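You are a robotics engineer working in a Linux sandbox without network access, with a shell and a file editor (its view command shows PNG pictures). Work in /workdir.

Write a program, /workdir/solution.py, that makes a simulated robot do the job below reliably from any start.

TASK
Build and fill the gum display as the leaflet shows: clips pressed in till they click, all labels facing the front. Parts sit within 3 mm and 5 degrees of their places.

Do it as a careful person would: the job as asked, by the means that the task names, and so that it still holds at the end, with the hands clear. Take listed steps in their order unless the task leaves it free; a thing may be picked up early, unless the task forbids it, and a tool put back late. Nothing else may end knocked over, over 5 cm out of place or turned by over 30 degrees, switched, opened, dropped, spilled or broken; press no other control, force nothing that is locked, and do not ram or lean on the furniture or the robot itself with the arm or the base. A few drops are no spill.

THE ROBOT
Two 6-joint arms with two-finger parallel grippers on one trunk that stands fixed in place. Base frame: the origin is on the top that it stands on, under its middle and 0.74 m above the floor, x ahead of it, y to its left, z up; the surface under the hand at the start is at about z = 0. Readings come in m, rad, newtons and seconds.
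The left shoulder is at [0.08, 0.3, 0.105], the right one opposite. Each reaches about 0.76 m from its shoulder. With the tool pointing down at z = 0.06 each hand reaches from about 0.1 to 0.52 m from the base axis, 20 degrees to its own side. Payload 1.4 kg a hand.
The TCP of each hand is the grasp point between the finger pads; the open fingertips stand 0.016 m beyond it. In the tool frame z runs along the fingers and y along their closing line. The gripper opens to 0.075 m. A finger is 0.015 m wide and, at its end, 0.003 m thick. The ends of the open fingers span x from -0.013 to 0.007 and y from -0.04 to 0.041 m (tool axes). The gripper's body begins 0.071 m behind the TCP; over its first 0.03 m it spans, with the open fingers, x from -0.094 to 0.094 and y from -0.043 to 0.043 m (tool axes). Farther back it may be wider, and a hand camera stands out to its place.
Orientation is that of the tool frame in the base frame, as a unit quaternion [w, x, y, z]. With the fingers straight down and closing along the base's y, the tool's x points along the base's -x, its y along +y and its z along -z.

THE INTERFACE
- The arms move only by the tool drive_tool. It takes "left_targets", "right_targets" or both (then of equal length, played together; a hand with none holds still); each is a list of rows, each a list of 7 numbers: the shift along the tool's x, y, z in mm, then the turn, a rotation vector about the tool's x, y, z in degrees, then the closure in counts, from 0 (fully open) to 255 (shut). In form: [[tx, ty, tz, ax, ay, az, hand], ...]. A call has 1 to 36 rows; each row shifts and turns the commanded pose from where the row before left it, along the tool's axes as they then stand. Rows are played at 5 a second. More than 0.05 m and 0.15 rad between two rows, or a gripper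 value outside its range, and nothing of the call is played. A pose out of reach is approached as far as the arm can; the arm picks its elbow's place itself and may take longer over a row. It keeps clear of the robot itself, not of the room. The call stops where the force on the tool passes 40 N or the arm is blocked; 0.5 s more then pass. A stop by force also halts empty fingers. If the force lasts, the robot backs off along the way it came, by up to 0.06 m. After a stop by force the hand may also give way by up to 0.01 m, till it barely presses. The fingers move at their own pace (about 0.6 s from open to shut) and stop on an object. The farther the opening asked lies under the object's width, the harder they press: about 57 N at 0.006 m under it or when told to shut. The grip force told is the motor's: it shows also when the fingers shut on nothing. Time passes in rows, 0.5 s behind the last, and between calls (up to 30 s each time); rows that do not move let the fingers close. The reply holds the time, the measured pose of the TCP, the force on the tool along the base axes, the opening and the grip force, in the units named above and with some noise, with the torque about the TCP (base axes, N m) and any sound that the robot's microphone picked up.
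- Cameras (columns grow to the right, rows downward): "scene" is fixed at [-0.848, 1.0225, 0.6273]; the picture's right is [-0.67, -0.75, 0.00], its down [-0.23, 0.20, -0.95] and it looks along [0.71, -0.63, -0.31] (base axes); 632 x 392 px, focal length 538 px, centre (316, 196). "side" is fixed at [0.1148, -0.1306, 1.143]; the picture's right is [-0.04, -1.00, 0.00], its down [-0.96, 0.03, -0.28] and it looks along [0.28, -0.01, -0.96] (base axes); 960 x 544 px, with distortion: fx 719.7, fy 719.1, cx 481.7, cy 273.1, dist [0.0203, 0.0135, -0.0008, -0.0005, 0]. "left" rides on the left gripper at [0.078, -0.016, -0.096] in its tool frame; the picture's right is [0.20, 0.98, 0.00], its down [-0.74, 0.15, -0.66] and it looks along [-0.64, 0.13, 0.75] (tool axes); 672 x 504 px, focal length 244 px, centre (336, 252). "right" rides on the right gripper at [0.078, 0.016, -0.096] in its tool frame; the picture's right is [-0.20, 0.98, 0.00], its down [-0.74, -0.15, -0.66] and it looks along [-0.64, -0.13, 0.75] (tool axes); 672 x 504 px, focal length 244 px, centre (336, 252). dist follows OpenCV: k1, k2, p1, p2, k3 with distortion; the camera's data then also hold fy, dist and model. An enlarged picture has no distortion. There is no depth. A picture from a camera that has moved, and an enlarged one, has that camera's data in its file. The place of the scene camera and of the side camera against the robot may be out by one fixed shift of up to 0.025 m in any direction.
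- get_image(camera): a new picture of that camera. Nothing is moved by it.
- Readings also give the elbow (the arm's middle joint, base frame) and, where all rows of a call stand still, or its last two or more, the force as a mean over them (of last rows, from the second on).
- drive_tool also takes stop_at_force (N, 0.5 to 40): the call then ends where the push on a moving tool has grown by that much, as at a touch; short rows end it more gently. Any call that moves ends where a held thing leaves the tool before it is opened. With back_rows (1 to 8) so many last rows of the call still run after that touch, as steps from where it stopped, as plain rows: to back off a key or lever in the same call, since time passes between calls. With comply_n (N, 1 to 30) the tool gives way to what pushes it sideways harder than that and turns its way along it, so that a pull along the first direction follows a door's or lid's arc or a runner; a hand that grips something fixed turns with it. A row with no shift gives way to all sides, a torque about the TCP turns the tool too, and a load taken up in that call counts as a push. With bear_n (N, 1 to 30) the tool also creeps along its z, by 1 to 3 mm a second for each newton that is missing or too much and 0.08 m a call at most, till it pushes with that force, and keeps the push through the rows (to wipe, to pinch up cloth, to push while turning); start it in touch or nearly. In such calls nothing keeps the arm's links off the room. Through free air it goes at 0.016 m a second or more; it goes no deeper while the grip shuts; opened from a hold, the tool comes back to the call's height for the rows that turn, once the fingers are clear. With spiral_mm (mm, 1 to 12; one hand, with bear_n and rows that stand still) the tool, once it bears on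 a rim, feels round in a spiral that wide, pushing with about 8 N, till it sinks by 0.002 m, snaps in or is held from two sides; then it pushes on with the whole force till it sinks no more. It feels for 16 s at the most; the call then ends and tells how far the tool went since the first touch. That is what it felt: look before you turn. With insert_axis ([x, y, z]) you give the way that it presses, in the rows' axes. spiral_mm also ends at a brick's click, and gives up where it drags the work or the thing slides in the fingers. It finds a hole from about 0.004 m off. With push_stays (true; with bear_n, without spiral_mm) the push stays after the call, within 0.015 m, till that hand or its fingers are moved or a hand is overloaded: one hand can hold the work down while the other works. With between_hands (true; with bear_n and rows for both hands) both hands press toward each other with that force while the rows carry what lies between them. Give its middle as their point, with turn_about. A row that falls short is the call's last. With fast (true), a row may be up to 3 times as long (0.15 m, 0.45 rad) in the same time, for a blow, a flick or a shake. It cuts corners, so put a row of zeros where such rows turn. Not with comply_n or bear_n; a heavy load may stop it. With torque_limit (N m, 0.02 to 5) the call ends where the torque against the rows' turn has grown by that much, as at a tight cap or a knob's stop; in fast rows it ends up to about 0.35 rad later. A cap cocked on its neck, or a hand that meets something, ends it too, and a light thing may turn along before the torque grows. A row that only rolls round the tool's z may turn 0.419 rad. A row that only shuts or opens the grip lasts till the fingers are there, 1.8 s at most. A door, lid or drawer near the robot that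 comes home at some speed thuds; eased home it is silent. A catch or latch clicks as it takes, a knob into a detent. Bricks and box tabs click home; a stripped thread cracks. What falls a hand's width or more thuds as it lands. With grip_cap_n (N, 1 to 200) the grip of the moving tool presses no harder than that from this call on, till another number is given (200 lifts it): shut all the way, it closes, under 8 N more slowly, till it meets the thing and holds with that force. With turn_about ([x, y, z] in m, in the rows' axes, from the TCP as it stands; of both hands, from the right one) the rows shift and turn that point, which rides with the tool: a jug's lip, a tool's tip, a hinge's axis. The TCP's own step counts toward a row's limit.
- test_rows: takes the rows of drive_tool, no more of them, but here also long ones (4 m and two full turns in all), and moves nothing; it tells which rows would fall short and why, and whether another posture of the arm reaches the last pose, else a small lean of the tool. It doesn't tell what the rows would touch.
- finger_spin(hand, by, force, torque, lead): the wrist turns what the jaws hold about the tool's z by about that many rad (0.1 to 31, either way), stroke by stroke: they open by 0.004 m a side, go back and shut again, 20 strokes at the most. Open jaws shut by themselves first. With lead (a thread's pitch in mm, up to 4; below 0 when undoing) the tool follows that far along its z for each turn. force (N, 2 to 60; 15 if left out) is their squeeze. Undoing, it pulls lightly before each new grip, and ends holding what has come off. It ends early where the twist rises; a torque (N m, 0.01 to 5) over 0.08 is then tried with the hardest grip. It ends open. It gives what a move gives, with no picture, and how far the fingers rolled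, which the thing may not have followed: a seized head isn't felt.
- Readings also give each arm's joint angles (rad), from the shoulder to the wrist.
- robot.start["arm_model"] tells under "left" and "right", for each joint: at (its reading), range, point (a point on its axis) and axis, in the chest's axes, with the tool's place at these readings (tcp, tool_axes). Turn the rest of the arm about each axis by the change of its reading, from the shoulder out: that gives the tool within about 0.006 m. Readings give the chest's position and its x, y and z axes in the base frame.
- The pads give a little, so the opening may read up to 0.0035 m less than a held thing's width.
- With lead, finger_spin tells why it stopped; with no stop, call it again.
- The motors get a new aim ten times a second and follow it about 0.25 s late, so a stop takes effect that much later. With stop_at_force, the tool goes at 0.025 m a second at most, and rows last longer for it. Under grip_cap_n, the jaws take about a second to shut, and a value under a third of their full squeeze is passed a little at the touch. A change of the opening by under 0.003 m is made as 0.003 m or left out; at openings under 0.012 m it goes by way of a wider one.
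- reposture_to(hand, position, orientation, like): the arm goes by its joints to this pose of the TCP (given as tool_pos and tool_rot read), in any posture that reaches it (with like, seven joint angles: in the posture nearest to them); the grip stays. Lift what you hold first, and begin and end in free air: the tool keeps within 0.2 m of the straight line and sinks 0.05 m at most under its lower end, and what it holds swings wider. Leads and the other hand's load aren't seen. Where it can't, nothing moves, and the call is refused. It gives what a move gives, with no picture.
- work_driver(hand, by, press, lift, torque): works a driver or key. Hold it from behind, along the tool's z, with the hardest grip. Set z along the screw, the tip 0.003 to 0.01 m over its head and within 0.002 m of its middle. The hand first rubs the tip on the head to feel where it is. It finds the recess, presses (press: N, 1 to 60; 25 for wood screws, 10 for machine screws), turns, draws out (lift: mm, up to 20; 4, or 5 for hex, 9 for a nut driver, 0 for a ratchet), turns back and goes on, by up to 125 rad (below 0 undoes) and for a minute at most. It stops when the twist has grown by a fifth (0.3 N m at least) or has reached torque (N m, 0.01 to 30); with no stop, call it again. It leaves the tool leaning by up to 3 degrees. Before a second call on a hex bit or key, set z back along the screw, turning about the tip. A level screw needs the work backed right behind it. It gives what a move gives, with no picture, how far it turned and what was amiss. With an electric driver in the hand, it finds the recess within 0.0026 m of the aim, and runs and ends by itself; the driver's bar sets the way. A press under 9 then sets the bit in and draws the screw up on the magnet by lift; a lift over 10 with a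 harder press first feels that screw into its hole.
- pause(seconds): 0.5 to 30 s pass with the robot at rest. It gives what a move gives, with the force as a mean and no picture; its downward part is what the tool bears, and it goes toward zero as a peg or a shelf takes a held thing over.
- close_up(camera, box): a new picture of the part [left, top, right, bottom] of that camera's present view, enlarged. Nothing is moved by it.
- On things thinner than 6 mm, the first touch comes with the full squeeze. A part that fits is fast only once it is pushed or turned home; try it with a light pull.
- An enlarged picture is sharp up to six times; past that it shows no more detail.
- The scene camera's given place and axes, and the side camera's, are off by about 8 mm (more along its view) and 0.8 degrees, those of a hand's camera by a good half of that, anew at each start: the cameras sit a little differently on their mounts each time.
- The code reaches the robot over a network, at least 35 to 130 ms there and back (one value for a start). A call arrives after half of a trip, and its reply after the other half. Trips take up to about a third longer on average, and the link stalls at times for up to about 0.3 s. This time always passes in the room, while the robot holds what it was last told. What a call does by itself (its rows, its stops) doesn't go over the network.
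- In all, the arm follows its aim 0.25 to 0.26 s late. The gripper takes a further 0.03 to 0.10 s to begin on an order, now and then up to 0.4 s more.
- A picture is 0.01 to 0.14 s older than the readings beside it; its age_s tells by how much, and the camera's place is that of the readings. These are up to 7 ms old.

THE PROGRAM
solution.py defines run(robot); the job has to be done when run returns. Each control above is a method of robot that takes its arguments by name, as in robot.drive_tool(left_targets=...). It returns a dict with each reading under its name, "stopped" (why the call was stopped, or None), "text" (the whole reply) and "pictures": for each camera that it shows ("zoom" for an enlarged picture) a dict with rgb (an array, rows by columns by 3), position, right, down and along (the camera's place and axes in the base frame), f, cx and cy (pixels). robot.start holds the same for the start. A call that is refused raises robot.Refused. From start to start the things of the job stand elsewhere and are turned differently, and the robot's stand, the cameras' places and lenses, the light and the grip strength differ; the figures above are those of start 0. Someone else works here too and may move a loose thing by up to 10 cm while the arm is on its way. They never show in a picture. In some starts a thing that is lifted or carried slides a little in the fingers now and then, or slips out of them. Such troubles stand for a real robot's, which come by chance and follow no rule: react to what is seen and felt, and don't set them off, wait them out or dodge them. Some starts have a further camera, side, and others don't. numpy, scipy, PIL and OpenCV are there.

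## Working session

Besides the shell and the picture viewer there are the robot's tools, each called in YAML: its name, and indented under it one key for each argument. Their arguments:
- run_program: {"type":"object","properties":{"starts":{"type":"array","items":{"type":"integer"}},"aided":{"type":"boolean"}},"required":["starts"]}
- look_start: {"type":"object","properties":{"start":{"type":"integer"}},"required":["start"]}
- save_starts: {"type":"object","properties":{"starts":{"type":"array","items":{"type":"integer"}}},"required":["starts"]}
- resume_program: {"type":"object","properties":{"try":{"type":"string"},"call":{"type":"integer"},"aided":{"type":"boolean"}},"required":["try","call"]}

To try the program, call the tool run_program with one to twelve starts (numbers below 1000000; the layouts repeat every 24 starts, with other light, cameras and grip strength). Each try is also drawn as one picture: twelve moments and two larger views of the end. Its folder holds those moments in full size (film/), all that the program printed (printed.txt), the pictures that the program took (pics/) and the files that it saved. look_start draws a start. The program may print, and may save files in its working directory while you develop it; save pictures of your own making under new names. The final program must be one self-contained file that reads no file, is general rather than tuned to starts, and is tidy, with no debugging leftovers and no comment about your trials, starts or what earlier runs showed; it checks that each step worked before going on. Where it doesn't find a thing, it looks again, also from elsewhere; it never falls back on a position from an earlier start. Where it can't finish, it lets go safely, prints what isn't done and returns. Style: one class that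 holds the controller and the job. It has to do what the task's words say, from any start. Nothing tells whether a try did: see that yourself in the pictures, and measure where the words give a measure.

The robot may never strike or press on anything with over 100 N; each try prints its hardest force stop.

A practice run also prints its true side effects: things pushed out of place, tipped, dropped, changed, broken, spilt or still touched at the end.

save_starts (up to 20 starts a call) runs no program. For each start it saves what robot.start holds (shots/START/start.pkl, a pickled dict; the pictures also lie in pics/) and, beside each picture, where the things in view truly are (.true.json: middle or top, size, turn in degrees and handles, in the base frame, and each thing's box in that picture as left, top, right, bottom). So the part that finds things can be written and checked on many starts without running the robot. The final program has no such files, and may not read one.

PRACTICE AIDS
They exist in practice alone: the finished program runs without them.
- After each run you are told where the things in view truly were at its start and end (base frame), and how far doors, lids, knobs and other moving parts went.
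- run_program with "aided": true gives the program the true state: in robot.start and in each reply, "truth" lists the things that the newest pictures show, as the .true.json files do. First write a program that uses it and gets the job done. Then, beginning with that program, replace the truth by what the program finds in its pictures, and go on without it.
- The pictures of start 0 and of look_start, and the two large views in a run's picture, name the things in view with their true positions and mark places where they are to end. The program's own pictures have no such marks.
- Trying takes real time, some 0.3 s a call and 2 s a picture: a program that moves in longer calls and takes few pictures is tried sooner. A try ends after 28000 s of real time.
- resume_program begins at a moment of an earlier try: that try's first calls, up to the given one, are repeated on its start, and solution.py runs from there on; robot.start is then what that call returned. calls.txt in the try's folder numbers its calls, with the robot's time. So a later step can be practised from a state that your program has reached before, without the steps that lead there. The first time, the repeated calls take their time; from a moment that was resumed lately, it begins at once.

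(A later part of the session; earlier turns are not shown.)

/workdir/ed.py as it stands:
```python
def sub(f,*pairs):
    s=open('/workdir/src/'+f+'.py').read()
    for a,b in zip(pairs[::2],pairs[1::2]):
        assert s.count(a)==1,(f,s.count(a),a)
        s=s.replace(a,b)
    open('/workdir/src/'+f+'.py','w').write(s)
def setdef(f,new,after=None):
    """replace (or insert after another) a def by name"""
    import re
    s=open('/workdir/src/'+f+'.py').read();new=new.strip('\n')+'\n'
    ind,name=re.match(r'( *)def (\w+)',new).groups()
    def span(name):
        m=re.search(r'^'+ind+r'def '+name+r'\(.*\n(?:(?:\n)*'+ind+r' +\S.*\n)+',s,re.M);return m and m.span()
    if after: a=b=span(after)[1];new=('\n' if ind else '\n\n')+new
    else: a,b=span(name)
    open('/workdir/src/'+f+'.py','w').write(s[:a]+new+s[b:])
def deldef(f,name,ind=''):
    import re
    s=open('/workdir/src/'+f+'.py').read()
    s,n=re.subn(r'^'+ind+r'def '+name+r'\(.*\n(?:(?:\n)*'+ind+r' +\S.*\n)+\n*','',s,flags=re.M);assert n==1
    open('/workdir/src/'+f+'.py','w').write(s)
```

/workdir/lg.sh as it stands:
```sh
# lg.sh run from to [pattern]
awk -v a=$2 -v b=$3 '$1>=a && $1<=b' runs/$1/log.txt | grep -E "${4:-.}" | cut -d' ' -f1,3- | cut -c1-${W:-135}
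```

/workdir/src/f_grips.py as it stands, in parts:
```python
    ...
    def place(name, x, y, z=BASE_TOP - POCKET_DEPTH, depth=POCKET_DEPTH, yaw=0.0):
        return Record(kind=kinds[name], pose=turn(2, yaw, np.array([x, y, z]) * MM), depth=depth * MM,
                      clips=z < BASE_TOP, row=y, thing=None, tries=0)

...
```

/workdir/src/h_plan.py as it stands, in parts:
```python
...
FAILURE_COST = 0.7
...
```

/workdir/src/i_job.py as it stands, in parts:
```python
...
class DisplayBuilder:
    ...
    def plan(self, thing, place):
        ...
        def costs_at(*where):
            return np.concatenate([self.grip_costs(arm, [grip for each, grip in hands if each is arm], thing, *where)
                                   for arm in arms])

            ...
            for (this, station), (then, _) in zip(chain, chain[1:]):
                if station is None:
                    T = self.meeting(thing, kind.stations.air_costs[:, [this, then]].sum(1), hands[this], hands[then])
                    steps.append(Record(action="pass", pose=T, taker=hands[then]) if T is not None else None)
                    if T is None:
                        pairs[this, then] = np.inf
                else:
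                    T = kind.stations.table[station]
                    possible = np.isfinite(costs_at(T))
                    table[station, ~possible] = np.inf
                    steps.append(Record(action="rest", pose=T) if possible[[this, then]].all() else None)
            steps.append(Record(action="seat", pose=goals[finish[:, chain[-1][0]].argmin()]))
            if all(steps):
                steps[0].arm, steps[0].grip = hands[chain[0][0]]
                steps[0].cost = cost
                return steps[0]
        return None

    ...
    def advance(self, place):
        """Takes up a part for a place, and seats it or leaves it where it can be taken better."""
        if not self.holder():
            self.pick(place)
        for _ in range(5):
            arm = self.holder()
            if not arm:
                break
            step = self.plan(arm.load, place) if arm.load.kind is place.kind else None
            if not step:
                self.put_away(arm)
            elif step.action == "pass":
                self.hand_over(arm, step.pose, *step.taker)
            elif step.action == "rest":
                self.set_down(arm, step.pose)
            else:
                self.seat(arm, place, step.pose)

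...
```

```bash
cd /workdir && cat src/b_shapes.py src/h_plan.py
```

```text
# ---------------------------------------------------------------- shapes (built in mm)

def block(xs, ys, zs):
    return np.array(list(product(xs, ys, zs)), float)


def slab(length, width, low, high, x=0.0, y=0.0):
    return block((x - length / 2, x + length / 2), (y - width / 2, y + width / 2), (low, high))


FOOT_HEIGHT = 4.8


def foot(length, width, chamfer=1.2):
    return np.r_[slab(length, width, chamfer, FOOT_HEIGHT), slab(length - 2 * chamfer, width - 2 * chamfer, 0, 0)[::2]]


def lathe(profile, sides=36):
    angles = np.arange(sides) * 2 * np.pi / sides
    return np.array([[r * np.cos(a), r * np.sin(a), z] for r, z in profile for a in angles])


def edge_samples(a, b, normals, spans, outward, kind, step, lift=(0, 0, 0)):
    """Rows of: point, tangent, two face normals, two face spans, outward, probe point, kind."""
    a, b = np.asarray(a, float), np.asarray(b, float)
    count = max(1, round(norm(b - a) / step))
    points = a + np.outer((np.arange(count) + 0.5) / count, b - a)
    fixed = np.r_[unit(b - a), np.ravel(normals), np.ravel(spans) * MM, unit(np.asarray(outward, float))]
    return np.c_[points * MM, np.tile(fixed, (count, 1)), (points + lift) * MM, np.full(count, kind)]


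PLAIN, TINTED, BORDER, FLOOR = range(4)


def solid_edges(vertices, kind, step):
    """Edge samples of a convex solid."""
    hull = ConvexHull(vertices)
    rows = []
    for i, (corners, neighbours) in enumerate(zip(hull.simplices, hull.neighbors)):
        for k, j in enumerate(neighbours):
            faces = hull.equations[[i, j]]
            a, b = vertices[np.delete(corners, k)]
            if j < i or faces[0, :3] @ faces[1, :3] > 0.9999 or norm(b - a) < 0.7 * step:
                continue
            along, spans = unit(b - a), []
            for face in faces:
                reach = vertices[abs(vertices @ face[:3] + face[3]) < 0.05] - a
                reach -= np.outer(reach @ along, along)
                spans.append(reach[norm(reach).argmax()])
            rows.append(edge_samples(a, b, faces[:, :3], spans, faces[:, :3].sum(0), kind, step))
    return rows


def print_edge(a, b, normal, outward, step=3):
    """Edge samples of the border of a printed patch."""
    wide = 20 * np.asarray(outward, float)
    return edge_samples(a, b, [normal, normal], [wide, wide], outward, BORDER, step, 0.5 * normal)


def hole_edges(x, y, length, width, top, depth, floor=True):
    rows = []
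    for normal, along, reach, half in ((X, Y, length, width), (Y, X, width, length)):
        for wall in (normal, -normal):
            middle = np.array([x, y, top]) - wall * reach / 2
            a, b = middle - along * (half / 2 - 1), middle + along * (half / 2 - 1)
            down = -depth * Z
            rows.append(edge_samples(a, b, [Z, wall], [-20 * wall, down], -wall, BORDER, 4))
            if floor:
                rows.append(edge_samples(a + down, b + down, [Z, wall], [10 * wall, -down], wall,
                                         FLOOR, 4, 3 * wall - down))
    return rows


def half_spaces(vertices):
    return np.unique(ConvexHull(vertices).equations.round(6), axis=0) * [1, 1, 1, MM]


def make_shape(tinted, plain=(), marks=(), step=3):
    """A union of convex solids; the tinted ones have the colour that the thing is known by."""
    solids = [*tinted, *plain]
    rows = list(marks)
    for k, solid in enumerate(solids):
        rows += solid_edges(solid, TINTED if k < len(tinted) else PLAIN, step)
    corners = np.concatenate(solids) * MM
    centre = (corners.min(0) + corners.max(0)) / 2
    return Record(edges=np.concatenate(rows), hulls=[half_spaces(s) for s in solids],
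                  solids=[s * MM for s in solids], tinted=len(tinted), corners=corners, centre=centre,
                  radius=norm(corners - centre).max())


BASE_TOP = 14.0
POCKET_DEPTH = 4.7
SOCKET_TOP = 38.0
SOCKET_Y = 92.0
POST_X = (-66.0, 66.0)
LANE_X = {"mint": -66.0, "strawberry": 0.0, "lemon": 66.0}
DIVIDER_X = (-99.0, -33.0, 33.0, 99.0)
DIVIDER_Y, PUSHER_Y, RAIL_Y, TICKET_Y = 10.0, 59.0, -62.0, -90.0
POT_Y = (19.75, -30.75)
POT_RADIUS = 23.3
LABEL_Z = (23.1, 54.1)
LABEL_HALF_ANGLE = 64.9 * DEG


def base_shape():
    pockets = [(x, DIVIDER_Y, 14, 120) for x in DIVIDER_X] + [(0, RAIL_Y, 212, 14)]
    pockets += [(x, *rest) for x in LANE_X.values() for rest in ((PUSHER_Y, 30, 24), (TICKET_Y, 48, 14))]
    marks = [row for x, y, length, width in pockets
             for row in hole_edges(x, y, length + 1.1, width + 1.1, BASE_TOP, POCKET_DEPTH)]
    marks += [row for x in POST_X for row in hole_edges(x, SOCKET_Y, 10.8, 10.8, SOCKET_TOP, 20, False)]
    sockets = [slab(18.8, 18.8, BASE_TOP, SOCKET_TOP, x, SOCKET_Y) for x in POST_X]
    return make_shape([slab(236, 212, 0, BASE_TOP), *sockets], marks=marks, step=4)


def divider_shape():
    radius = 7.8
    blade = np.array([[side * (60 - radius + radius * np.cos(a)), y, 40 - radius + radius * np.sin(a)]
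                      for side in (-1, 1) for y in (-1.3, 1.3) for a in np.linspace(0, np.pi / 2, 5)])
    return make_shape([foot(120, 14), np.r_[blade, block((-60, 60), (-1.3, 1.3), [FOOT_HEIGHT])]])


def rail_shape():
    return make_shape([foot(212, 14), slab(212, 2.6, FOOT_HEIGHT, 26)])


def ticket_shape():
    return make_shape([foot(48, 14), slab(47.7, 3.4, FOOT_HEIGHT, 31, 0, 0.9)], step=2)


def pusher_shape():
    coil = lathe([(8, -7), (8, 7)], 16)[:, [2, 0, 1]] + 13 * Z
    return make_shape([foot(30, 24), slab(29.7, 2.4, FOOT_HEIGHT, 58, 0, -10.8)], [coil], step=2)


def radial(angle):
    """Level directions at these angles from the front."""
    return np.stack([np.sin(angle), -np.cos(angle), 0 * angle], -1)


def pot_shape():
    marks, across = [], np.linspace(-1, 1, 15)
    for middle in (0, np.pi):
        out = radial(middle + across * LABEL_HALF_ANGLE)
        low = POT_RADIUS * out + np.outer(LABEL_Z[0] + 2 * np.sin(np.pi * across), Z)
        high = POT_RADIUS * out + LABEL_Z[1] * Z
        marks += [print_edge(low[k], high[k], out[k], across[k] * np.cross(Z, out[k]), 1.5) for k in (0, -1)]
        marks += [print_edge(line[k], line[k + 1], unit(out[k] + out[k + 1]), way)
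                  for k in range(14) for line, way in ((low, -Z), (high, Z))]
    lid = lathe([(22.55, 58.4), (22.55, 73.0), (22.2, 74.3), (21.25, 75.3), (19.9, 75.65)])
    body = lathe([(20.7, 0), (22.0, 0.35), (22.95, 1.3), (POT_RADIUS, 2.6), (POT_RADIUS, 55.4), (21.8, 58.4)])
    return make_shape([lid], [body], marks)


def sign_shape():
    posts = [slab(10, 10, 0, 112, x) for x in POST_X]
    xs = np.linspace(-95, 95, 41)
    wave = np.c_[xs, np.full(41, -2.0), 123.2 - 3.3 * np.sin(xs * 2 * np.pi / 95)]
    marks = [print_edge(a, b, -Y, -Z) for a, b in zip(wave, wave[1:])]
    return make_shape([slab(189.5, 0.4, 112, 170, 0, -1.8)], [slab(189.5, 3.6, 112, 170, 0, 0.2), *posts], marks)


def leaflet_shape():
    board = apply(turn(0, 55 * DEG, 3 * Z), block((-210, 210), (0, 297), (-3, 0)))
    return make_shape([board, block((-210, 210), (0, 150), (0, 3))], step=10)


FINGER_SECTIONS = ((15.7, 5.0, -6.7, 0, 2.85, 2.0), (-11.8, 6.4, -27.7, 0, 6.6, 5.0),
                   (-31.7, 6.2, -47.2, 1.8, 15.0, 12.0), (-51, 7.4, -92, 3.4, 27, 20), (-62, 7.5, -95, 3.6, 27, 20))


def finger_solids(opening, count=4):
    """Both fingers from their sections: z, the two ends in x, the inner face, the outer at each end."""
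    solids = []
    for side in (1, -1):
        rings = [np.array([[x0, inner, z], [x1, inner, z], [x0, y0, z], [x1, y1, z]]) + Y * opening / MM / 2
                 for z, x0, x1, inner, y0, y1 in FINGER_SECTIONS[:count + 1]]
        solids += [np.r_[a, b] * [1, side, 1] for a, b in zip(rings, rings[1:])]
    return solids


def fingers_shape(opening):
    shape = make_shape(finger_solids(opening, 2), step=1)
    height, slope = shape.edges[:, 2], shape.edges[:, 5]
    shape.edges, shape.centre = shape.edges[(height > -0.03) & ((abs(slope) > 0.1) | (height > 0))], np.zeros(3)
    return shape


def gripper_solids(opening):
    reach = max(44, opening / MM / 2 + 28)
    solids = [*finger_solids(opening), block((8, -95), (-reach, reach), (-62, -71)),
              block((8, -95), (-44, 44), (-71, -88)), block((-15, -73), (-29, 29), (-88, -200))]
    return [solid * MM for solid in solids]


def rest_poses(shape):
    """The ways in which a shape can lie on the table, with its centre over the origin."""
    weight = np.average([solid.mean(0) for solid in shape.solids], 0, [ConvexHull(s).volume for s in shape.solids])
    planes, poses = half_spaces(shape.corners / MM), []
    for plane in planes:
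        normal = plane[:3]
        beneath = weight - normal * (normal @ weight + plane[3])
        along = unit(X - normal * normal[0]) if abs(normal[0]) < 0.9 else Z
        R = np.array([along, np.cross(along, normal), -normal])
        ring = beneath + 2.5 * MM * np.r_[R[:2], -R[:2]]
        if (ring @ planes[:, :3].T + planes[:, 3]).max() < 1e-6:
            poses.append(pose(R, [*-(R @ shape.centre)[:2], -plane[3]]))
    return poses


# ---------------------------------------------------------------- choosing grips

ENTRY = np.array([0, -0.008, 0.045])
PRESS_FORCES = (14, 20, 25, 29, 32, 33)
HANDOVER_COST = 2.0
SET_DOWN_COST = 3.0
FAILURE_COST = 0.7


def reach_costs(arm, *tools):
    """Costs that grow as the arm nears its limits in any of the given tool poses; infinite beyond them."""
    least = np.ones(tools[0].shape[:-2])
    for T in tools:
        left = least > 0.03
        least[left] = np.minimum(least[left], slack(inverse(arm.root, T[left]) - arm.errors[:6] * ERROR_SPREAD[:6]))
    return np.where(least > 0.03, 0.06 / least.clip(0.03), np.inf)


def make_stations(kind, arms, rng):
    """Poses on the table and in the air at which a part can change grips, with what each grip costs there.

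    The columns are the grips of the left hand, then those of the right hand.
    """
    count = len(kind.grips)
    balls = np.array([placed(grip.pose, tool_balls(grip.width + GRIP_PLAY)) for grip in kind.grips])
    stance = rng.integers(1 if kind.is_pot else len(kind.stances), size=2500)
    table = turn(2, rng.uniform(0, 2 * np.pi, 2500), rng.uniform([0.12, -0.45, 0], [0.5, 0.45, 0], (2500, 3)))
    table = table @ kind.stances[stance]
    air = pose(any_turns(rng, 4000), rng.uniform([0.2, -0.12, 0.09], [0.42, 0.12, 0.22], (4000, 3)))
    air = air @ shift(-kind.shape.centre)
    table_costs, air_costs = (np.full((len(poses), 2 * count), np.inf, np.float32) for poses in (table, air))
    for k, (arm, (grip, hand)) in enumerate(product(arms, zip(kind.grips, balls))):
        usable = ((apply(kind.stances, hand[:, :3])[..., 2] - hand[:, 3]).min(1) > 0.001)[stance]
        if kind.name != "sign":
            tools = table[usable] @ grip.pose
            table_costs[usable, k] = reach_costs(arm, tools, shift(kind.lift) @ tools, tools @ grip.back)
        if not kind.is_pot:
            tools = air @ grip.pose
            air_costs[:, k] = reach_costs(arm, tools, tools @ grip.back @ shift(-0.015 * Z))
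            air_costs[:, k] += 2 * tools[:, 2, 3] + 2 * (tools[:, 2, 2] + 0.5).clip(0)

    ways = stacked(kind.grips, "pose")[:, :3, 2]
    pairs = np.full((2 * count, 2 * count), np.inf, np.float32)
    for k, left in enumerate(air_costs.T[:count]):
        both = (left[left < 9, None] + air_costs[left < 9, count:]).min(0, initial=np.inf)
        apart = np.flatnonzero((both < 9) & (ways @ ways[k] < 0.5))
        if len(apart):
            free = clearance(balls[apart, :, :3], balls[apart, :, 3], [], balls[k], 0.02)
            pairs[k, count + apart] = pairs[count + apart, k] = both[apart] + crowding(free - 0.003) + HANDOVER_COST
    return Record(table=table, table_costs=table_costs, air=air, air_costs=air_costs, pair_costs=pairs)


def crowding(free):
    return np.where(free > 0.001, 0.008 / free.clip(0.001), np.inf)


def cheapest_chain(start, finish, holding, table, pairs):
    """The cheapest way from a first grip to a last, as (grip, table station or None) steps, and its cost."""
    to_go, choices = finish + holding, []
    for _ in range(3):
        resting, passing = table + to_go, pairs + to_go
        putting = table + resting.min(1)[:, None] + SET_DOWN_COST
        options = np.array([finish, passing.min(1), putting.min(0)])
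        choices.append((options.argmin(0), passing.argmin(1), putting.argmin(0), resting.argmin(1)))
        to_go = options.min(0) + holding
    grip, steps = np.argmin(start + to_go), []
    for option, taker, station, picker in choices[::-1]:
        if option[grip] == 0:
            break
        steps.append((grip, station[grip] if option[grip] == 2 else None))
        grip = picker[station[grip]] if option[grip] == 2 else taker[grip]
    return steps + [(grip, None)], np.min(start + to_go)
```

```bash
cd /workdir && python - <<'E'
from ed import *
sub('i_job','''                    possible = np.isfinite(costs_at(T))
                    table[station, ~possible] = np.inf
                    steps.append(Record(action="rest", pose=T) if possible[[this, then]].all() else None)''',
'''                    costs = costs_at(T)
                    dearer = (costs > table[station] + 1)[[this, then]].any()
                    table[station] = np.maximum(table[station], costs)
                    steps.append(None if dearer else Record(action="rest", pose=T, station=station))''',
'''            elif step.action == "rest":
''','''            elif step.action == "rest":
                place.kind.stations.table_costs[step.station] += FAILURE_COST
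''')
E
for s in 46 28 37; do grep -n -E "FORCED DROP sign" runs/029_start$s/log.txt | cut -c1-150; done; python sm.py runs/029_start46 | tr ' ' '\n' | grep -n "si:" | head; grep -E "TRUTH.*(sign|header)" runs/029_start46/log.txt | tail -5
```

```text
1134:1486 2058s FORCED DROP sign 2 (518,-525,92 y-157 t7)
1268:1634 2212s FORCED DROP sign 2 (332,-163,52 y-165 t8)
1244:1370 1792s FORCED DROP sign 3 (344,-31,140 y-80 t25)
87:si:R!{1491
94:si:LOOK[1555
100:si:LOOK!
101:si:LOOK[1703
108:si:LOOK!
109:si:LOOK!
110:si:LOOK!
111:si:LOOK!
112:si:LOOK!
1491 2065s   TRUTH header sign [0.484, -0.559, 0.161] -164.0 3 off 1000
1491 2065s   TRUTH header sign [0.607, -0.453, 0.108] 101.0 104 off 1000
1491 2065s   TRUTH header sign [0.517, -0.409, 0.01] 98.0 90 off 1000
```

```bash
cd /workdir && cat src/f_grips.py src/g_find.py
```

```text
# ---------------------------------------------------------------- the kinds of things, and ways to hold them

def pinches(close, inward, tips, tilts, width, cost, seats=False, depth=0.0):
    """Tool poses in a part's frame that close along one axis and reach inward to the given points (mm)."""
    grips = []
    for tip, tilt, across in product(tips, tilts, (close, -close)):
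        along = rot(close * tilt * DEG) @ inward
        corner = 0 if depth else 5.85 * abs(np.sin(tilt * DEG))
        T = pose(np.c_[np.cross(across, along), across, along], (tip - corner * inward) * MM)
        grips.append(Record(pose=T @ shift([0.85 * MM, 0, depth * MM - FINGER_TIP]), width=width * MM,
                            cost=cost + 0.5 * (tilt / 45) ** 2, seats=seats))
    return grips


def fan(limit, step=15):
    return np.arange(-limit, limit + 1, step)


def strip_grips(places, end):
    """By the blade, to seat a divider or the rail; by the flange of its foot, to lift one that lies."""
    grips = pinches(Y, -Z, [(0, 0, 10.5)], fan(50, 10), 2.6, 0, True)
    grips += pinches(Y, -Z, [(x, 0, 10.5) for x in (-12, 12)], fan(50, 10), 2.6, 0.2, True)
    grips += pinches(Y, -Z, [(x, 0, 10.5) for x in (-end, end)], fan(60, 20), 2.6, 0.3)
    for side in (1, -1):
        grips += pinches(Z, -side * Y, [(x, side * 2, 2.4) for x in places], fan(45), FOOT_HEIGHT, 0.5)
    return grips


def ticket_grips():
    grips = pinches(Y, -Z, [(0, 0.9, 9)], fan(50, 10), 3.4, 0, True)
    grips += pinches(Y, -Z, [(x, 0.9, 14) for x in (-8, 8)], fan(50, 10), 3.4, 0.2, True)
    for side in (1, -1):
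        grips += pinches(X, -side * Y, [(0, -3 * side, 4)], fan(45), 48, 0.3)
        grips += pinches(Z, -side * Y, [(x, 0.9 + side * 2.4, 2.4) for x in (-12, 12)], fan(45), FOOT_HEIGHT, 1.0)
        grips += pinches(Y, side * X, [(0, 0.9, 20)], fan(30), 3.4, 0.5)
    return grips


def pusher_grips():
    grips = pinches(Y, -Z, [(0, -10.8, 27)], fan(30, 10), 2.4, 0, True)
    grips += pinches(Y, -Z, [(0, -10.8, 38)], fan(60, 10), 2.4, 0.3, True, 10)
    for side in (1, -1):
        grips += pinches(X, -side * Y, [(0, -6 * side, 3)], fan(45), 30, 0.3)
        grips += pinches(Y, side * X, [(6 * side, -10.8, 42)], fan(30), 2.4, 0.5)
    return grips


def pot_grips():
    """By the lid, best so that the camera sees the labels' side edges; by the body, to lift one that has fallen."""
    grips, closes = [], radial(np.arange(0, 180, 15) * DEG)
    for close in closes:
        grips += pinches(close, -Z, [(0, 0, 67)], fan(90), 45, 2.5 * close[0] ** 30, True, 7)
    for close in closes[::2]:
        grips += pinches(close, -Z, [(0, 0, 28)], range(60, 301, 30), 46, 1.0, False, 7)
    return grips


def sign_grips():
    grips = pinches(Y, -Z, [(x, 0, 143) for x in (-25, 0, 25)], fan(60), 3.8, 0, True, 10)
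    for side in (1, -1):
        grips += pinches(Y, unit(side * X - Z), [(-70 * side, 0, 140)], fan(45), 3.8, 1.0, True, 10)
        grips += pinches(X, side * Y, [(x, 2 * side, 108) for x in POST_X], fan(45), 10, 1.0)
    return grips


def fitting(grips, shape):
    """The grips in which only the pads touch a shape, each with the way back that frees the fingers from it."""
    part, backs = [obstacle(np.eye(4), solid) for solid in shape.solids], np.arange(0, 0.09, 0.004)
    for grip in grips:
        shut, held = tool_balls(0), placed(grip.pose, tool_balls(grip.width + 2 * MM))
        free = clearance(apply(grip.pose @ shift(-np.outer(backs, Z)), shut[:, :3]), shut[:, 3], part)
        back = backs[free < 0.002].max(initial=0) + 0.022
        if back < 0.072 and clearance(held[:, :3], held[:, 3], part) > 0:
            grip.back, grip.pattern = shift(-back * Z), grip
            yield grip


def skewed(thing, rng, count=12000):
    """Random grips that meet a part askew, as their tool poses, costs and the usual grips they are near."""
    kind, tip = thing.kind, FINGER_TIP * Z
    tools = thing.pose @ stacked(kind.grips, "pose")
    number = rng.choice(np.flatnonzero(tools[:, 2, 2] < max(-0.2, tools[:, 2, 2].min() + 0.1)), count)
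    tools, widths = tools[number], stacked(kind.grips, "width")[number]
    yaw, lean, tilt = (rng.triangular(-1, 0, 1, (count, 3)) * ((12, 12, 10) if kind.is_pot else (40, 40, 12))).T * DEG
    close = tools[:, :3, 1]
    rise = ((widths + GRIP_PLAY) / 2 * abs(lean) - 0.004).clip(0) * (not kind.is_pot) + 0.006 * abs(tilt)
    turns = np.outer(yaw, Z) + lean[:, None] * unit(np.cross(Z, close)) + tilt[:, None] * close
    tools = pose(rot(turns), apply(tools, tip[None])[:, 0] + np.outer(rise, Z)) @ pose(tools[:, :3, :3]) @ shift(-tip)
    costs = stacked(kind.grips, "cost")[number] + (2 + 60 * widths) * np.hypot(yaw, 1.5 * lean)
    return tools, costs, [kind.grips[k] for k in number]


def aligned(tool, grip, kind):
    """The tool's pose in a part's frame once the closing fingers have brought the part into line."""
    close, tip = (grip if kind.is_pot else grip.pattern).pose[:3, 1], FINGER_TIP * Z
    close = unit(close * [1, 1, not kind.is_pot])
    swing = unit(np.cross(tool[:3, 1], close)) * np.arccos(min(tool[:3, 1] @ close, 1))
    return nudge(tool, np.r_[close * dot(gap(grip.pattern.pose, tool, tip)[:3], close), swing], tip)


def make_kind(name, shape, colour, grips=(), rests=None, twin=False, step=7.5):
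    """A kind of thing; a twin looks and serves the same when it is turned by half a turn."""
    stances, poses = [], []
    for rest in rests or rest_poses(shape):
        upright = rest[2, 2] > 0.99
        if upright or not twin or rest[2, 1] > 0.5:
            stances += [rest] * int(apply(rest, shape.corners)[:, 2].max() < 0.08)
            poses += list(turn(2, np.arange(0, 180 if twin and upright else 360, step) * DEG) @ rest)
    points = shape.edges[::len(shape.edges) // 90 + 1, :3]
    grips = list(fitting(grips, shape))
    return Record(name=name, shape=shape, colour=colour, grips=grips, stances=np.array(stances), rests=np.array(poses),
                  twins=turn(2, np.pi * np.arange(1 + twin)), points=points, stations=None,
                  is_pot=name.endswith("pot"), lift=(0.058 if name == "sign" else 0.035) * Z,
                  sole=shape.corners[shape.corners[:, 2] < 0.1 * MM])


def make_kinds():
    def fixture(name, shape, colour):
        return make_kind(name, shape, colour, rests=[shift(-shape.centre * [1, 1, 0])], twin=True)

    leaflet, pot, ticket = leaflet_shape(), pot_shape(), ticket_shape()
    lying = turn(0, np.pi / 2, [0, pot.centre[2], POT_RADIUS * MM])
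    flat = [turn(0, side * np.pi / 2, [0, side * 0.085, 0.005]) for side in (1, -1)]
    kinds = [make_kind("leaflet", leaflet, "white", rests=[turn(2, np.pi) @ shift(-leaflet.centre * Y)], twin=True),
             fixture("carton", make_shape([slab(190, 130, 0, 100)], step=8), "brown"),
             fixture("holder", make_shape([slab(170, 34, 0, 34)], step=5), "brown"),
             fixture("base", base_shape(), "grey"),
             make_kind("divider", divider_shape(), "white", strip_grips((-45, -25, 0, 25, 45), 40), twin=True),
             make_kind("rail", rail_shape(), "teal", strip_grips((-60, -30, 0, 30, 60), 50), twin=True),
             make_kind("pusher", pusher_shape(), "black", pusher_grips(), step=15),
             make_kind("sign", sign_shape(), "pale teal", sign_grips(), [np.eye(4), *flat])]
    for flavour in LANE_X:
        kinds += [make_kind(flavour + " ticket", ticket, flavour, ticket_grips(), step=15),
                  make_kind(flavour + " pot", pot, flavour, pot_grips(), [np.eye(4), lying], True, 15)]
    return {kind.name: kind for kind in kinds}


def make_places(kinds):
    """Where each part goes on the base, row by row in the leaflet's order, and how deep it sinks into its hole."""
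    def place(name, x, y, z=BASE_TOP - POCKET_DEPTH, depth=POCKET_DEPTH, yaw=0.0):
        return Record(kind=kinds[name], pose=turn(2, yaw, np.array([x, y, z]) * MM), depth=depth * MM,
                      clips=z < BASE_TOP, row=y, thing=None, tries=0)

    places = [place("divider", x, DIVIDER_Y, yaw=np.pi / 2) for x in DIVIDER_X]
    places += [place("pusher", x, PUSHER_Y) for x in LANE_X.values()]
    places += [place("rail", 0, RAIL_Y)]
    places += [place(flavour + " ticket", x, TICKET_Y) for flavour, x in LANE_X.items()]
    places += [place(flavour + " pot", x, y, BASE_TOP, 0) for y in POT_Y for flavour, x in LANE_X.items()]
    return places + [place("sign", 0, SOCKET_Y, BASE_TOP, SOCKET_TOP - BASE_TOP)]


def centre_of(thing):
    return apply(thing.pose, thing.kind.shape.centre)


def corners_of(thing):
    return apply(thing.pose, thing.kind.shape.corners)


def level_grid(centre, counts, cell):
    steps = [np.arange(-count, count + 1) * cell for count in counts]
    return centre + np.stack(np.meshgrid(*steps, 0, indexing="ij"), -1)[:, :, 0]


def from_above(view, colour, grid):
    """For each point of a grid: how much it has the colour, how much it is not bare table, and if it shows."""
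    seen = apply(inv(view.pose), grid)
    pixels = project(view, seen)
    tint, other = (sample(colour_map(view, name), pixels) / 255 for name in (colour, "other"))
    not_robot = (tint > 0.5) & (colour in LANE_X)
    shown = in_picture(view, pixels) & (seen[..., 2] > 0.02) & (sample(view.covered, pixels) <= not_robot)
    return np.float32([tint, np.maximum(tint, 0.4 * other), shown]) * shown


def spots(kind, views, centre, reach):
    """Places, the likeliest first, where the views agree on a patch of this kind's colour."""
    cell = kind.shape.radius / 7
    middle = np.concatenate(kind.shape.solids[:kind.shape.tinted]).mean(0)
    found, distinct = [], []
    for height in np.unique((apply(kind.rests, middle[None])[:, 0, 2] / cell / 3).round()) * cell * 3:
        grid = level_grid(centre + height * Z, np.ceil(np.divide(reach, cell)), cell)
        tint, other, shown = sum(from_above(view, kind.colour, grid) for view in views)
        peak = blur(tint / (shown + 0.1 * len(views)), 1.5) - blur(other, 6) / (blur(shown, 6) + 0.01)
        tops = (peak == cv2.dilate(peak, np.ones((5, 5)))) & (peak > -0.1) & (tint > 0.2 * shown)
        found += zip(peak[tops], grid[tops])
    for _, spot in sorted(found, key=lambda item: -item[0]):
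        if all(norm((spot - other)[:2]) > 2.5 * cell for other in distinct):
            distinct.append(spot)
    return distinct


def silhouettes(shape, poses, eye, spot, cell, size):
    """For each pose, a shape's tinted part, its plain part and a ring round both, as cast on a level grid."""
    ray = [apply(poses, solid) - eye for solid in shape.solids]
    flat = [eye - spot + r * (spot[2] - eye[2]) / np.minimum(r[..., 2:], -0.01) for r in ray]
    corners = [(2 * points[..., 1::-1] / cell + size).astype(np.int32) for points in flat]
    drawn = np.zeros((len(poses), 2 * size, 2 * size, 2), np.uint8)
    for k, far_to_near in enumerate(np.argsort([-norm(r.mean(1)) for r in ray], 0).T.tolist()):
        for number in far_to_near:
            cv2.fillConvexPoly(drawn[k], cv2.convexHull(corners[number][k]), (255 * (number < shape.tinted), 255))
    inside, whole = cv2.split(cv2.resize(np.concatenate(drawn), None, fx=0.5, fy=0.5, interpolation=cv2.INTER_AREA))
    ring = cv2.dilate(whole, np.ones((5, 5))) - whole
    return (np.float32([inside, whole - inside, ring]).reshape(3, len(poses), -1) / 255) ** 2


def match(kind, views, spot):
    """How well each resting pose's silhouette fits near a spot (up to 1), and where it fits best."""
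    cell, half, slide = kind.shape.radius / 12, 18, 7
    size, poses = 2 * half + 1, shift(spot * [1, 1, 0]) @ kind.rests
    grid = level_grid(spot, [half + slide] * 2, cell)
    eyes = np.array([view.pose[:3, 3] for view in views])
    sharpness = (eyes[:, 2] - spot[2]).clip(1e-3) / norm(eyes - spot) ** 2
    patches = np.array([from_above(view, kind.colour, grid) for view in views])
    evidence, area, doubt = 0, 0, 1e-6
    for k in np.argsort(-sharpness * patches[:, 2, half:-half, half:-half].sum((1, 2)))[:6]:
        inside, plain, ring = silhouettes(kind.shape, poses, eyes[k], spot, cell, size)
        windows = np.lib.stride_tricks.sliding_window_view(patches[k], (size, size), (1, 2))
        tint, other, shown = windows.reshape(3, -1, size * size).swapaxes(1, 2)
        seen, clutter = inside @ shown, ring @ (other + 0.5 * (1 - shown)) / (ring.sum(1)[:, None] + 1)
        bare = plain @ (shown - other / 0.4).clip(0) / ((plain + 0.5 * inside).sum(1)[:, None] + 1)
        evidence += sharpness[k] * (inside @ tint - seen * (1.2 * clutter + 0.6 * bare))
        area += sharpness[k] * seen
        doubt = max(doubt, 0.2 * sharpness[k] * inside.sum(1).max())
    score = evidence / (area + doubt)
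    return score.max(1), shift(level_grid(np.zeros(3), [slide] * 2, cell).reshape(-1, 3)[score.argmax(1)]) @ poses


def print_ahead(thing, view):
    """From 1 if a view shows that the sign or a ticket has its print in front, to -1 if it shows the reverse.

    The sign is blank behind; a ticket has its colour all over but for the price's band.
    """
    is_sign = thing.kind.name == "sign"
    patch = block(range(-80, 81, 8), [0], range(128, 169, 5)) if is_sign else block(range(-18, 19, 3), [1], (11, 13, 15))
    patch = apply(thing.pose, patch * MM)
    tint, _, shown = from_above(view, thing.kind.colour, patch[:, None])
    printed = 2 * tint - 0.5 * shown if is_sign else shown - 2 * tint
    return printed.mean() * unit(patch.mean(0) - view.pose[:3, 3]) @ thing.pose[:3, 1]


def likeliest(scores, poses, count):
    """The best of these poses that differ clearly in how they are turned."""
    chosen = []
    for k in np.argsort(-scores):
        if len(chosen) < count and all(norm(gap(poses[k], other)[3:]) > 0.6 for other in chosen):
            chosen.append(poses[k])
    return chosen


def colour_share(thing, view, hiders):
    """How much of a thing's tinted part has its colour in a view; less where little of it shows."""
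    shape, eye = thing.kind.shape, view.pose[:3, 3]
    rim = shape.edges[shape.edges[:, 24] == TINTED, :3]
    points = apply(thing.pose, (0.75 * rim + 0.25 * rim.mean(0))[::len(rim) // 100 + 1])
    pixels = project(view, apply(inv(view.pose), points))
    shown = in_picture(view, pixels)
    for hull in hiders + [hull @ inv(thing.pose) for hull in shape.hulls[shape.tinted:]]:
        shown &= ~behind(hull, eye, points)
    return sample(colour_map(view, thing.kind.colour), pixels)[shown].sum() / 255 / (shown.sum() + 3)


def tumbled(kind, views, spot, rng):
    """Like match, for a part that may lie at any angle and on top of other things."""
    centre = kind.shape.centre
    heights = spot[2] + rng.normal(0, 0.01, 300)
    poses = pose(any_turns(rng, len(heights)), np.outer(heights, Z)) @ shift(-centre)
    poses = np.r_[poses, kind.rests, shift(BASE_TOP * MM * Z) @ kind.rests]
    for size in (1, 0.6, 0.3, 0):
        scores, found = match(Record(**{**vars(kind), "rests": poses}), views, spot)
        steps = size * rng.normal(0, [0, 0, 0.006, 0.2, 0.2, 0.2], (25, 6)) * np.linspace(0, 1.5, 25)[:, None]
        poses = np.concatenate([nudge(shift(-apply(T, centre) * [1, 1, 0]) @ T, steps, centre)
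                                for T in likeliest(scores, found, 12)])
    return scores, found
```

```bash
cd /workdir && W=200 sh lg.sh 029_start46 1486 1720 | grep -v "   fit l base\|   fit r base" | cut -c1-190 | head -120; cat rp.py | head -80
```

```text
1486 FORCED DROP sign 2 (518,-525,92 y-157 t7)
1486 TROUBLE forced drop advance hand_over travel drive
1487   shut right 0.0 39.2
1491   TRUTH header sign [0.484, -0.559, 0.161] -164.0 3 off 1000
1491   TRUTH header sign [0.607, -0.453, 0.108] 101.0 104 off 1000
1491   TRUTH header sign [0.517, -0.409, 0.01] 98.0 90 off 1000
1491 PLACE sign (0,92,14 y0 t0) cpu 366
1491 LOOKROUND ['sign'] 0
1527    fit r sign q0.31 [-11.9 -5.1 -0.7 -1.2 -0.1 -1.1] sd [1.2 0.6 3.3 0.3 1.0 0.2]
1527    fit r sign q0.29 [-5.9 22.4 3.3 0.7 2.3 -2.3] sd [0.2 0.5 1.2 0.3 0.3 0.2]
1527    fit r sign q0.22 [-22.9 11.4 3.4 -0.6 -0.2 0.1] sd [0.8 0.6 1.9 0.4 0.4 0.2]
1527    fit l sign q0.42 [-3.1 31.5 -2.4 0.4 -0.4 -2.1] sd [1.7 0.6 1.7 0.1 0.3 0.1]
1527    fit r sign q0.56 [-0.7 -18.8 -3.9 1.0 -0.9 -6.6] sd [2.1 2.7 1.7 0.6 0.3 0.5]
1527    fit l sign q0.48 [-4.4 7.8 -5.2 1.1 -0.1 -1.3] sd [2.7 1.7 2.9 0.4 0.5 0.3]
1527    fit r sign q0.35 [13.3 -0.5 -0.3 -0.3 -0.5 -7.1] sd [3.5 2.7 2.9 0.4 0.6 0.4]
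1527    fit r sign q0.38 [-14.9 -6.6 -8.6 -0.1 -1.8 -8.2] sd [2.5 1.2 1.6 0.2 0.4 0.4]
1527    fit r sign q0.28 [-27.4 -1.3 -1.6 0.4 0.1 -7.0] sd [2.1 1.2 1.8 0.3 0.4 0.4]
1533    fit r sign q0.05 [11.0 2.1 -80.3 -33.3 -43.0 -81.5] sd [5.7 3.9 7.8 9.4 3.4 3.5]
1533    tumbled -2.20 [359.2 -350.7 83.3]
1533    fit r sign q0.57 [12.8 80.5 -85.6 -6.8 -25.9 -90.5] sd [0.4 1.1 2.3 0.2 0.1 0.1]
1533    tumbled -1.67 [361.0 -272.4 78.1]
1533 SEARCH sign [511.9 -516.5 0.0] []
1539    fit r sign q0.73 [15.5 76.1 -12.1 -76.3 61.5 69.1] sd [0.4 1.6 2.0 1.0 0.3 0.1]
1539    tumbled -1.17 [359.2 -178.5 42.5]
1539    fit r sign q0.59 [-26.9 10.1 22.1 80.3 58.2 -39.8] sd [0.5 1.1 1.7 0.2 0.1 0.1]
1539    tumbled -0.44 [316.7 -244.5 76.6]
1539    fit r sign q0.92 [17.9 -3.5 1.1 -74.6 36.1 53.5] sd [1.0 2.8 4.6 5.0 1.0 0.3]
1539    tumbled -1.60 [379.7 -94.4 1.1]
1539    fit r sign q0.77 [-57.0 26.9 0.5 -130.7 69.8 -5.5] sd [3.5 4.3 6.9 3.1 0.9 2.3]
1539    tumbled -2.09 [304.9 -64.1 0.5]
1539    fit r sign q0.29 [49.2 16.7 -156.9 57.7 77.4 65.4] sd [0.1 0.2 0.7 0.6 0.7 0.2]
1539    tumbled -1.64 [283.7 -237.9 6.8]
1539    fit r sign q0.51 [55.4 12.2 -159.6 63.5 71.2 75.4] sd [0.2 0.2 0.6 0.3 0.3 0.1]
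1539    tumbled -0.25 [289.9 -242.4 4.1]
1539 SEARCH sign [361.8 -254.6 0.0] []
1547    fit l sign q0.56 [69.0 -55.7 1.3 75.0 134.3 89.4] sd [4.5 2.3 3.1 0.3 0.1 0.6]
1547    tumbled -1.88 [1049.2 180.7 1.3]
1547    fit l sign q0.54 [75.2 10.7 7.8 -23.7 -145.1 14.9] sd [2.0 0.2 1.4 0.2 0.1 0.1]
1547    tumbled -2.30 [1055.4 247.1 7.8]
1547    fit l sign q0.56 [75.5 -7.2 -13.4 -129.0 -24.5 51.6] sd [7.3 1.6 1.5 0.2 3.1 2.9]
1547    tumbled -2.71 [1055.7 374.7 -13.4]
1547    fit l sign q0.60 [-76.3 -50.4 20.4 -58.9 1.7 -161.0] sd [2.6 0.3 3.6 0.4 3.4 0.3]
1547    tumbled -1.81 [903.9 331.5 20.4]
1547 SEARCH sign [816.5 218.2 0.0] []
1555    fit r sign q0.81 [-1.2 57.3 16.2 50.8 22.5 -61.9] sd [1.1 0.3 2.3 0.8 0.3 0.5]
1555    tumbled -1.92 [364.6 -203.7 16.2]
1555    fit r sign q0.70 [-7.8 34.0 -21.7 -118.6 112.6 -21.9] sd [0.9 3.5 2.8 2.2 0.4 0.8]
1555    tumbled -2.47 [357.9 -227.0 -21.7]
1555    fit r sign q0.63 [15.5 -53.0 -12.3 117.9 121.7 21.4] sd [3.0 4.3 4.0 1.3 0.8 0.7]
1555    tumbled -2.46 [381.2 -204.8 -12.3]
1555    fit r sign q0.76 [12.2 -66.2 -3.9 115.0 129.5 48.6] sd [2.6 2.4 4.7 2.5 0.7 1.2]
1555    tumbled -2.59 [377.9 -218.1 -3.9]
1555 SEARCH sign [420.3 -206.4 0.0] []
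1555 stock 22 base(420,-206,0 y-83 t0) leaflet(578,-193,0 y-81 t0) carton(641,324,0 y90 t0) carton(744,-672,0 y105 t0) holder(433,-625,0 y-174 t0) divider(419,-106,9 y6 t0) divider(433,-238,
1555 errors [-0.07  0.34 -0.17 -3.64 -0.26 -4.92] [-0.22  0.52  0.42  0.15 -0.74 -1.5 ]
1555 TROUBLE no sign is in sight advance pick
1559 PLACE sign (0,92,14 y0 t0) cpu 406
1559 LOOKROUND ['sign'] 0
1595    fit l sign q0.44 [12.1 9.3 -3.8 -1.4 0.7 -4.8] sd [1.0 3.7 1.5 0.8 0.5 1.4]
1595    fit r sign q0.25 [8.1 18.5 4.3 0.8 -0.7 -1.0] sd [0.3 0.6 1.5 0.3 0.3 0.2]
1595    fit r sign q0.24 [-30.2 5.5 -0.9 -1.4 0.3 -1.6] sd [0.5 0.5 1.3 0.3 0.4 0.2]
1595    fit l sign q0.58 [7.7 17.9 0.5 -1.8 -0.1 -0.6] sd [6.6 0.7 3.3 0.4 1.0 0.3]
1595    fit r sign q0.52 [-5.4 -3.8 -5.8 0.7 -0.5 9.1] sd [2.4 3.2 1.9 0.6 0.3 0.4]
1595    fit l sign q0.40 [-6.8 8.9 -1.5 -0.6 -0.3 6.3] sd [3.1 1.7 2.9 0.4 0.4 0.2]
1595    fit l sign q0.39 [-24.3 -14.8 0.6 0.3 -0.6 2.3] sd [3.4 7.3 2.8 0.7 0.4 0.2]
1595    fit r sign q0.35 [-12.3 -8.6 -2.2 0.3 0.8 -6.0] sd [2.5 1.5 1.7 0.2 0.4 0.3]
1595    fit r sign q0.32 [-4.4 -6.9 -0.2 -0.7 1.0 -12.2] sd [1.5 1.0 1.7 0.3 0.4 0.3]
1601 SEARCH sign [511.9 -516.5 0.0] []
1607    fit r sign q0.77 [5.7 -0.1 4.3 46.6 32.3 -66.0] sd [0.8 1.7 2.2 1.2 0.3 0.4]
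1607    tumbled -2.37 [367.5 -218.4 4.3]
1607    fit r sign q0.67 [8.8 56.6 -36.6 76.1 70.3 -43.2] sd [1.6 2.6 2.8 1.5 0.7 1.0]
1607    tumbled -3.46 [370.6 -161.7 -36.6]
1607    fit r sign q0.33 [40.5 -13.0 -93.4 -47.3 -49.0 -78.4] sd [0.2 0.8 1.3 0.7 0.1 0.1]
1607    tumbled -2.08 [311.4 -285.8 70.2]
1607    fit r sign q0.60 [-8.9 64.0 5.7 106.1 122.5 36.5] sd [0.6 0.4 0.9 0.3 0.1 0.2]
1607    tumbled -2.31 [262.0 -208.8 169.4]
1607    fit r sign q0.62 [4.5 55.9 -85.5 -7.4 -15.2 -85.8] sd [0.5 1.8 2.5 0.6 0.2 0.2]
1607    tumbled -1.54 [329.9 -125.9 78.1]
1607    fit r sign q0.71 [-30.3 71.4 -14.1 156.9 -74.6 -4.1] sd [5.5 4.8 7.4 4.6 5.2 1.6]
1607    tumbled -1.52 [295.1 -110.4 149.6]
1607    fit r sign q0.78 [41.8 -69.7 -9.8 -42.2 -94.9 -90.7] sd [1.2 1.8 2.5 1.0 0.9 0.2]
1607    tumbled -3.01 [385.5 -160.6 -9.8]
1607    fit r sign q0.93 [41.2 -74.2 -18.0 -47.7 -100.7 -89.9] sd [5.2 4.5 5.0 2.5 1.8 1.6]
1607    tumbled -2.23 [384.8 -165.1 -18.0]
1607 SEARCH sign [361.8 -254.6 0.0] []
1615    fit l sign q0.58 [49.0 2.8 -23.2 -50.4 129.6 -112.8] sd [1.2 0.6 1.0 0.1 0.1 0.1]
1615    tumbled -1.20 [1029.1 330.2 -23.2]
1615    fit l sign q0.57 [5.5 -0.7 10.4 -84.8 110.3 -85.3] sd [3.3 0.8 2.3 0.2 0.1 0.3]
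1615    tumbled -0.81 [985.6 326.7 10.4]
1615    fit l sign q0.50 [67.8 -32.2 10.2 -14.9 -136.9 -32.1] sd [1.0 0.3 0.7 0.1 0.1 0.1]
1615    tumbled -1.33 [1011.6 204.3 64.7]
1615    fit l sign q0.54 [21.3 68.5 16.8 -158.2 -34.6 60.1] sd [1.3 0.3 0.9 0.1 0.2 0.1]
1615    tumbled -1.33 [965.1 304.9 71.4]
1615 SEARCH sign [816.5 200.1 0.0] []
1623    fit r sign q0.79 [3.9 31.6 -9.2 -32.2 8.6 91.6] sd [1.2 1.5 5.0 1.0 0.2 0.2]
1623    tumbled -2.06 [370.6 -231.5 -9.2]
1623    fit r sign q0.63 [-20.1 46.9 -3.8 -117.8 104.4 -21.6] sd [0.5 2.5 1.4 1.7 0.3 0.8]
1623    tumbled -2.09 [346.6 -216.2 -3.8]
1623    fit r sign q0.85 [9.0 -64.9 0.1 26.4 10.2 -80.8] sd [0.4 0.6 1.6 0.5 0.1 0.1]
1623    tumbled -2.04 [357.5 -200.8 0.1]
1623    fit r sign q0.63 [10.8 -63.0 -2.2 48.7 18.4 -65.1] sd [1.5 2.4 3.3 0.7 0.1 0.4]
1623    tumbled -2.58 [359.4 -198.8 -2.2]
1623 SEARCH sign [421.3 -208.6 0.0] []
1623 stock 22 base(421,-208,0 y-83 t0) leaflet(578,-193,0 y-81 t0) carton(641,324,0 y90 t0) carton(744,-672,0 y105 t0) holder(433,-625,0 y-174 t0) divider(420,-109,9 y6 t0) divider(434,-240,
1623 errors [-0.07  0.34 -0.17 -3.64 -0.26 -4.92] [-0.22  0.52  0.42  0.15 -0.74 -1.5 ]
1623 TROUBLE no sign is in sight advance pick
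1627 PLACE sign (0,92,14 y0 t0) cpu 437
1627 LOOKROUND ['sign'] 0
1663    fit r sign q0.28 [-10.7 -6.1 -1.0 -1.4 -0.3 -1.5] sd [1.0 0.5 2.8 0.3 1.0 0.2]
1663    fit r sign q0.23 [3.8 25.8 -0.5 -0.3 -0.3 -1.2] sd [2.0 1.3 2.9 0.4 0.6 0.4]
1663    fit r sign q0.34 [-1.1 31.8 0.8 -1.0 0.2 -1.3] sd [1.4 0.6 2.6 0.2 0.5 0.2]
1663    fit r sign q0.57 [6.3 13.0 1.5 -0.6 0.1 -10.6] sd [2.6 4.1 2.2 0.7 0.8 1.5]
1663    fit l sign q0.40 [4.7 -15.1 0.9 -0.0 -0.6 -7.8] sd [3.1 1.0 2.6 0.4 0.7 0.4]
1663    fit r sign q0.35 [15.5 11.6 0.3 0.3 -0.6 -16.3] sd [2.2 2.7 1.7 0.4 0.2 0.4]
1663    fit r sign q0.50 [13.4 -23.5 2.0 -1.0 0.1 10.9] sd [1.9 3.7 1.7 0.6 0.5 1.1]
1663    fit l sign q0.45 [23.9 -10.9 0.4 0.4 0.0 5.1] sd [3.5 0.5 3.3 0.3 0.7 0.1]
1663    fit r sign q0.52 [0.5 33.2 -1.4 0.7 -1.2 1.9] sd [1.9 3.2 1.6 0.6 0.2 0.5]
1663    fit l sign q0.25 [11.9 -6.2 1.5 -0.2 0.8 -3.6] sd [4.5 9.2 3.1 0.8 0.6 0.3]
1663    fit r sign q0.17 [7.9 -5.7 0.4 0.0 0.1 5.0] sd [3.4 1.8 3.3 0.5 0.5 0.4]
1663    fit r sign q0.27 [-20.3 8.1 1.8 -1.0 0.2 0.8] sd [2.7 1.0 1.7 0.4 0.4 0.4]
# offline replay helpers
import os;os.environ["OMP_NUM_THREADS"]=os.environ["OPENBLAS_NUM_THREADS"]="1"
import os,sys,glob,json,pickle,time
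os.system('cd /workdir && OUT=/tmp/dev_%d.py sh mk.sh src/z_dev.py'%os.getpid())
exec(compile(open('/tmp/dev_%d.py'%os.getpid()).read(),'/tmp/dev_%d.py'%os.getpid(),'exec'))
from mont import mont
from tr import truth
def pic(f):
    p=json.load(open(f[:-4]+'.json'));p['rgb']=cv2.imread(f)[...,::-1].copy();return p
def tape(d):
    f=open(d+'/tape.pkl','rb');T=[]
    while True:
        try: T.append(pickle.load(f))
        except EOFError: return T
class Mock:
    """perfect kinematics, pictures in the order of a run"""
    offline=True
    class Refused(Exception): pass
    def __init__(s,d,start):
        s.files=[f for f in sorted(glob.glob(d+'/pics/*.png'),key=lambda f:int(os.path.basename(f).split('_')[0])) if '/000_' not in f] if d else []
        s.start=pickle.load(open(f'/workdir/shots/{start}/start.pkl','rb'));s.r={k:v for k,v in s.start.items() if k!='pictures'};s.r['text']='';s.r['stopped']=None
        s.T={h:pose(Rotation.from_quat(np.roll(s.r[h+'_tool_rot'],-1)).as_matrix(),s.r[h+'_tool_pos']) for h in SIDE}
    def put(s,h):
        q=inverse(arm_root(h),s.T[h]);s.r[h+'_tool_pos']=s.T[h][:3,3].copy()
        s.r[h+'_joint angles']=np.insert(q*np.where([1,0,0,0,1,1],-SIDE[h],1)+[0,0,0,0,np.pi/2,0],2,0).tolist();return dict(s.r)
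    def drive_tool(s,**k):
        for h in SIDE:
            for r in k.get(h+'_targets',[]):
                assert norm(np.array(r[:3]))<=50 and norm(np.array(r[3:6]))*DEG<=.15,r
                s.T[h]=s.T[h]@pose(rot(np.array(r[3:6])*DEG),np.array(r[:3])*MM);s.r[h+'_opening']=(1-r[6]/255)*.075;s.r['time_s']+=.2
            s.put(h)
        s.r['time_s']+=.6
        return dict(s.r)
    def reposture_to(s,hand,position,orientation,like): s.T[hand]=pose(Rotation.from_quat(np.roll(orientation,-1)).as_matrix(),position);return s.put(hand)
    def test_rows(s,**k): return {'text':''}
    def pause(s,**k): return dict(s.r)
    def get_image(s,camera): return {'pictures':{camera:pic(s.files.pop(0))}}
    def close_up(s,camera,box): return {'pictures':{'zoom':pic(s.files.pop(0))}}
def scratch():
    os.makedirs('/tmp/scr%d'%os.getpid(),exist_ok=True);os.chdir('/tmp/scr%d'%os.getpid())
def _hook(t,e,tb): print('EXC',t.__name__,e,*['\n  %s:%d %s'%(f.name,f.lineno,f.line) for f in traceback.extract_tb(tb)[-4:]])
sys.excepthook=_hook
def surveyed(s,d):
    """Dev with calibrated arms, things and the survey's views"""
    w='/workdir/worlds/%d'%s if not os.path.exists(d+'/tape.pkl') or '018_' in d else d
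    scratch();D=Dev(Mock(d,s%24));arms,G,B=pickle.load(open(w+'/sight.pkl','rb'))
    for h,a in arms.items(): vars(D.arms[h]).update(vars(a),lens=Record(focal=244,centre=np.array([336,252])))
    for a in D.arms.values(): D.park(a)
    V=D.survey() if d else None
    D.things=[Record(kind=D.kinds[n],pose=T) for n,T in pickle.load(open(w+'/stock0.pkl','rb'))];D.base=D.things[0]
    return D,V
def crop(v,p,r=50,size=260,cov=True,items=()):
    u=project(v,apply(inv(v.pose),np.array(p)));im=v.rgb[...,::-1].copy();k=size/2/r
    if cov: im[cv2.Canny(v.covered*255,50,50)>0]=(255,0,0)
    im=cv2.warpAffine(im,np.c_[np.eye(2)*k,-(u-r)*k],(size,size),flags=cv2.INTER_CUBIC)
    for t in items:
        for w in outline(t.kind.shape,t.pose,v,[]).pixels: cv2.circle(im,tuple(((w-u+r)*k*8).round().astype(int)),6,(0,0,255),-1,cv2.LINE_AA,3)
    return im
def sees(v,p): c=apply(inv(v.pose),np.array(p));return c[2]>0 and in_picture(v,project(v,c))
def run_view(d,n,D=None):
    """the view taken at call n of a run"""
    T=tape(d) if not hasattr(run_view,'c') or run_view.c[0]!=d else run_view.c[1];run_view.c=d,T
    files=[f for f in sorted(glob.glob(d+'/pics/*.png'),key=lambda f:int(os.path.basename(f).split('_')[0])) if '/000_' not in f]
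    calls=[i for i,t in enumerate(T) if t[0] in('get_image','close_up')];r=[t[2] for t in T[:n] if 'left_opening' in t[2]][-1]
    D.read(r);D.robot.robot.files=[files[calls.index(n)]];arm=D.arms[T[n][1]['camera']];return D.look(arm)
def run_dev(d):
    scratch();D=Dev(Mock(None,0));arms,G,B=pickle.load(open(d+'/sight.pkl','rb'))
    for h,a in arms.items(): vars(D.arms[h]).update(vars(a),lens=Record(focal=244,centre=np.array([336,252])))
    D.things=[Record(kind=D.kinds[n],pose=T) for n,T in pickle.load(open(d+'/stock0.pkl','rb'))];D.base=D.things[0];return D
def fits_of(d):
    f=open(d+'/fits.pkl','rb');T=[]
    while True:
        try: T.append(pickle.load(f))
        except EOFError: return T
def replay_fit(d,D,rec):
    """view and thing (at the pose expected) of a recorded fit"""
    n,name,guess,found,q,others=rec
    D.things=[Record(kind=D.kinds[m],pose=T) for m,T in others];t=Record(kind=D.kinds[name],pose=guess);D.things.append(t)
    D.base=[x for x in D.things if x.kind.name=='base'][0]
    return run_view(d,n,D),t
```

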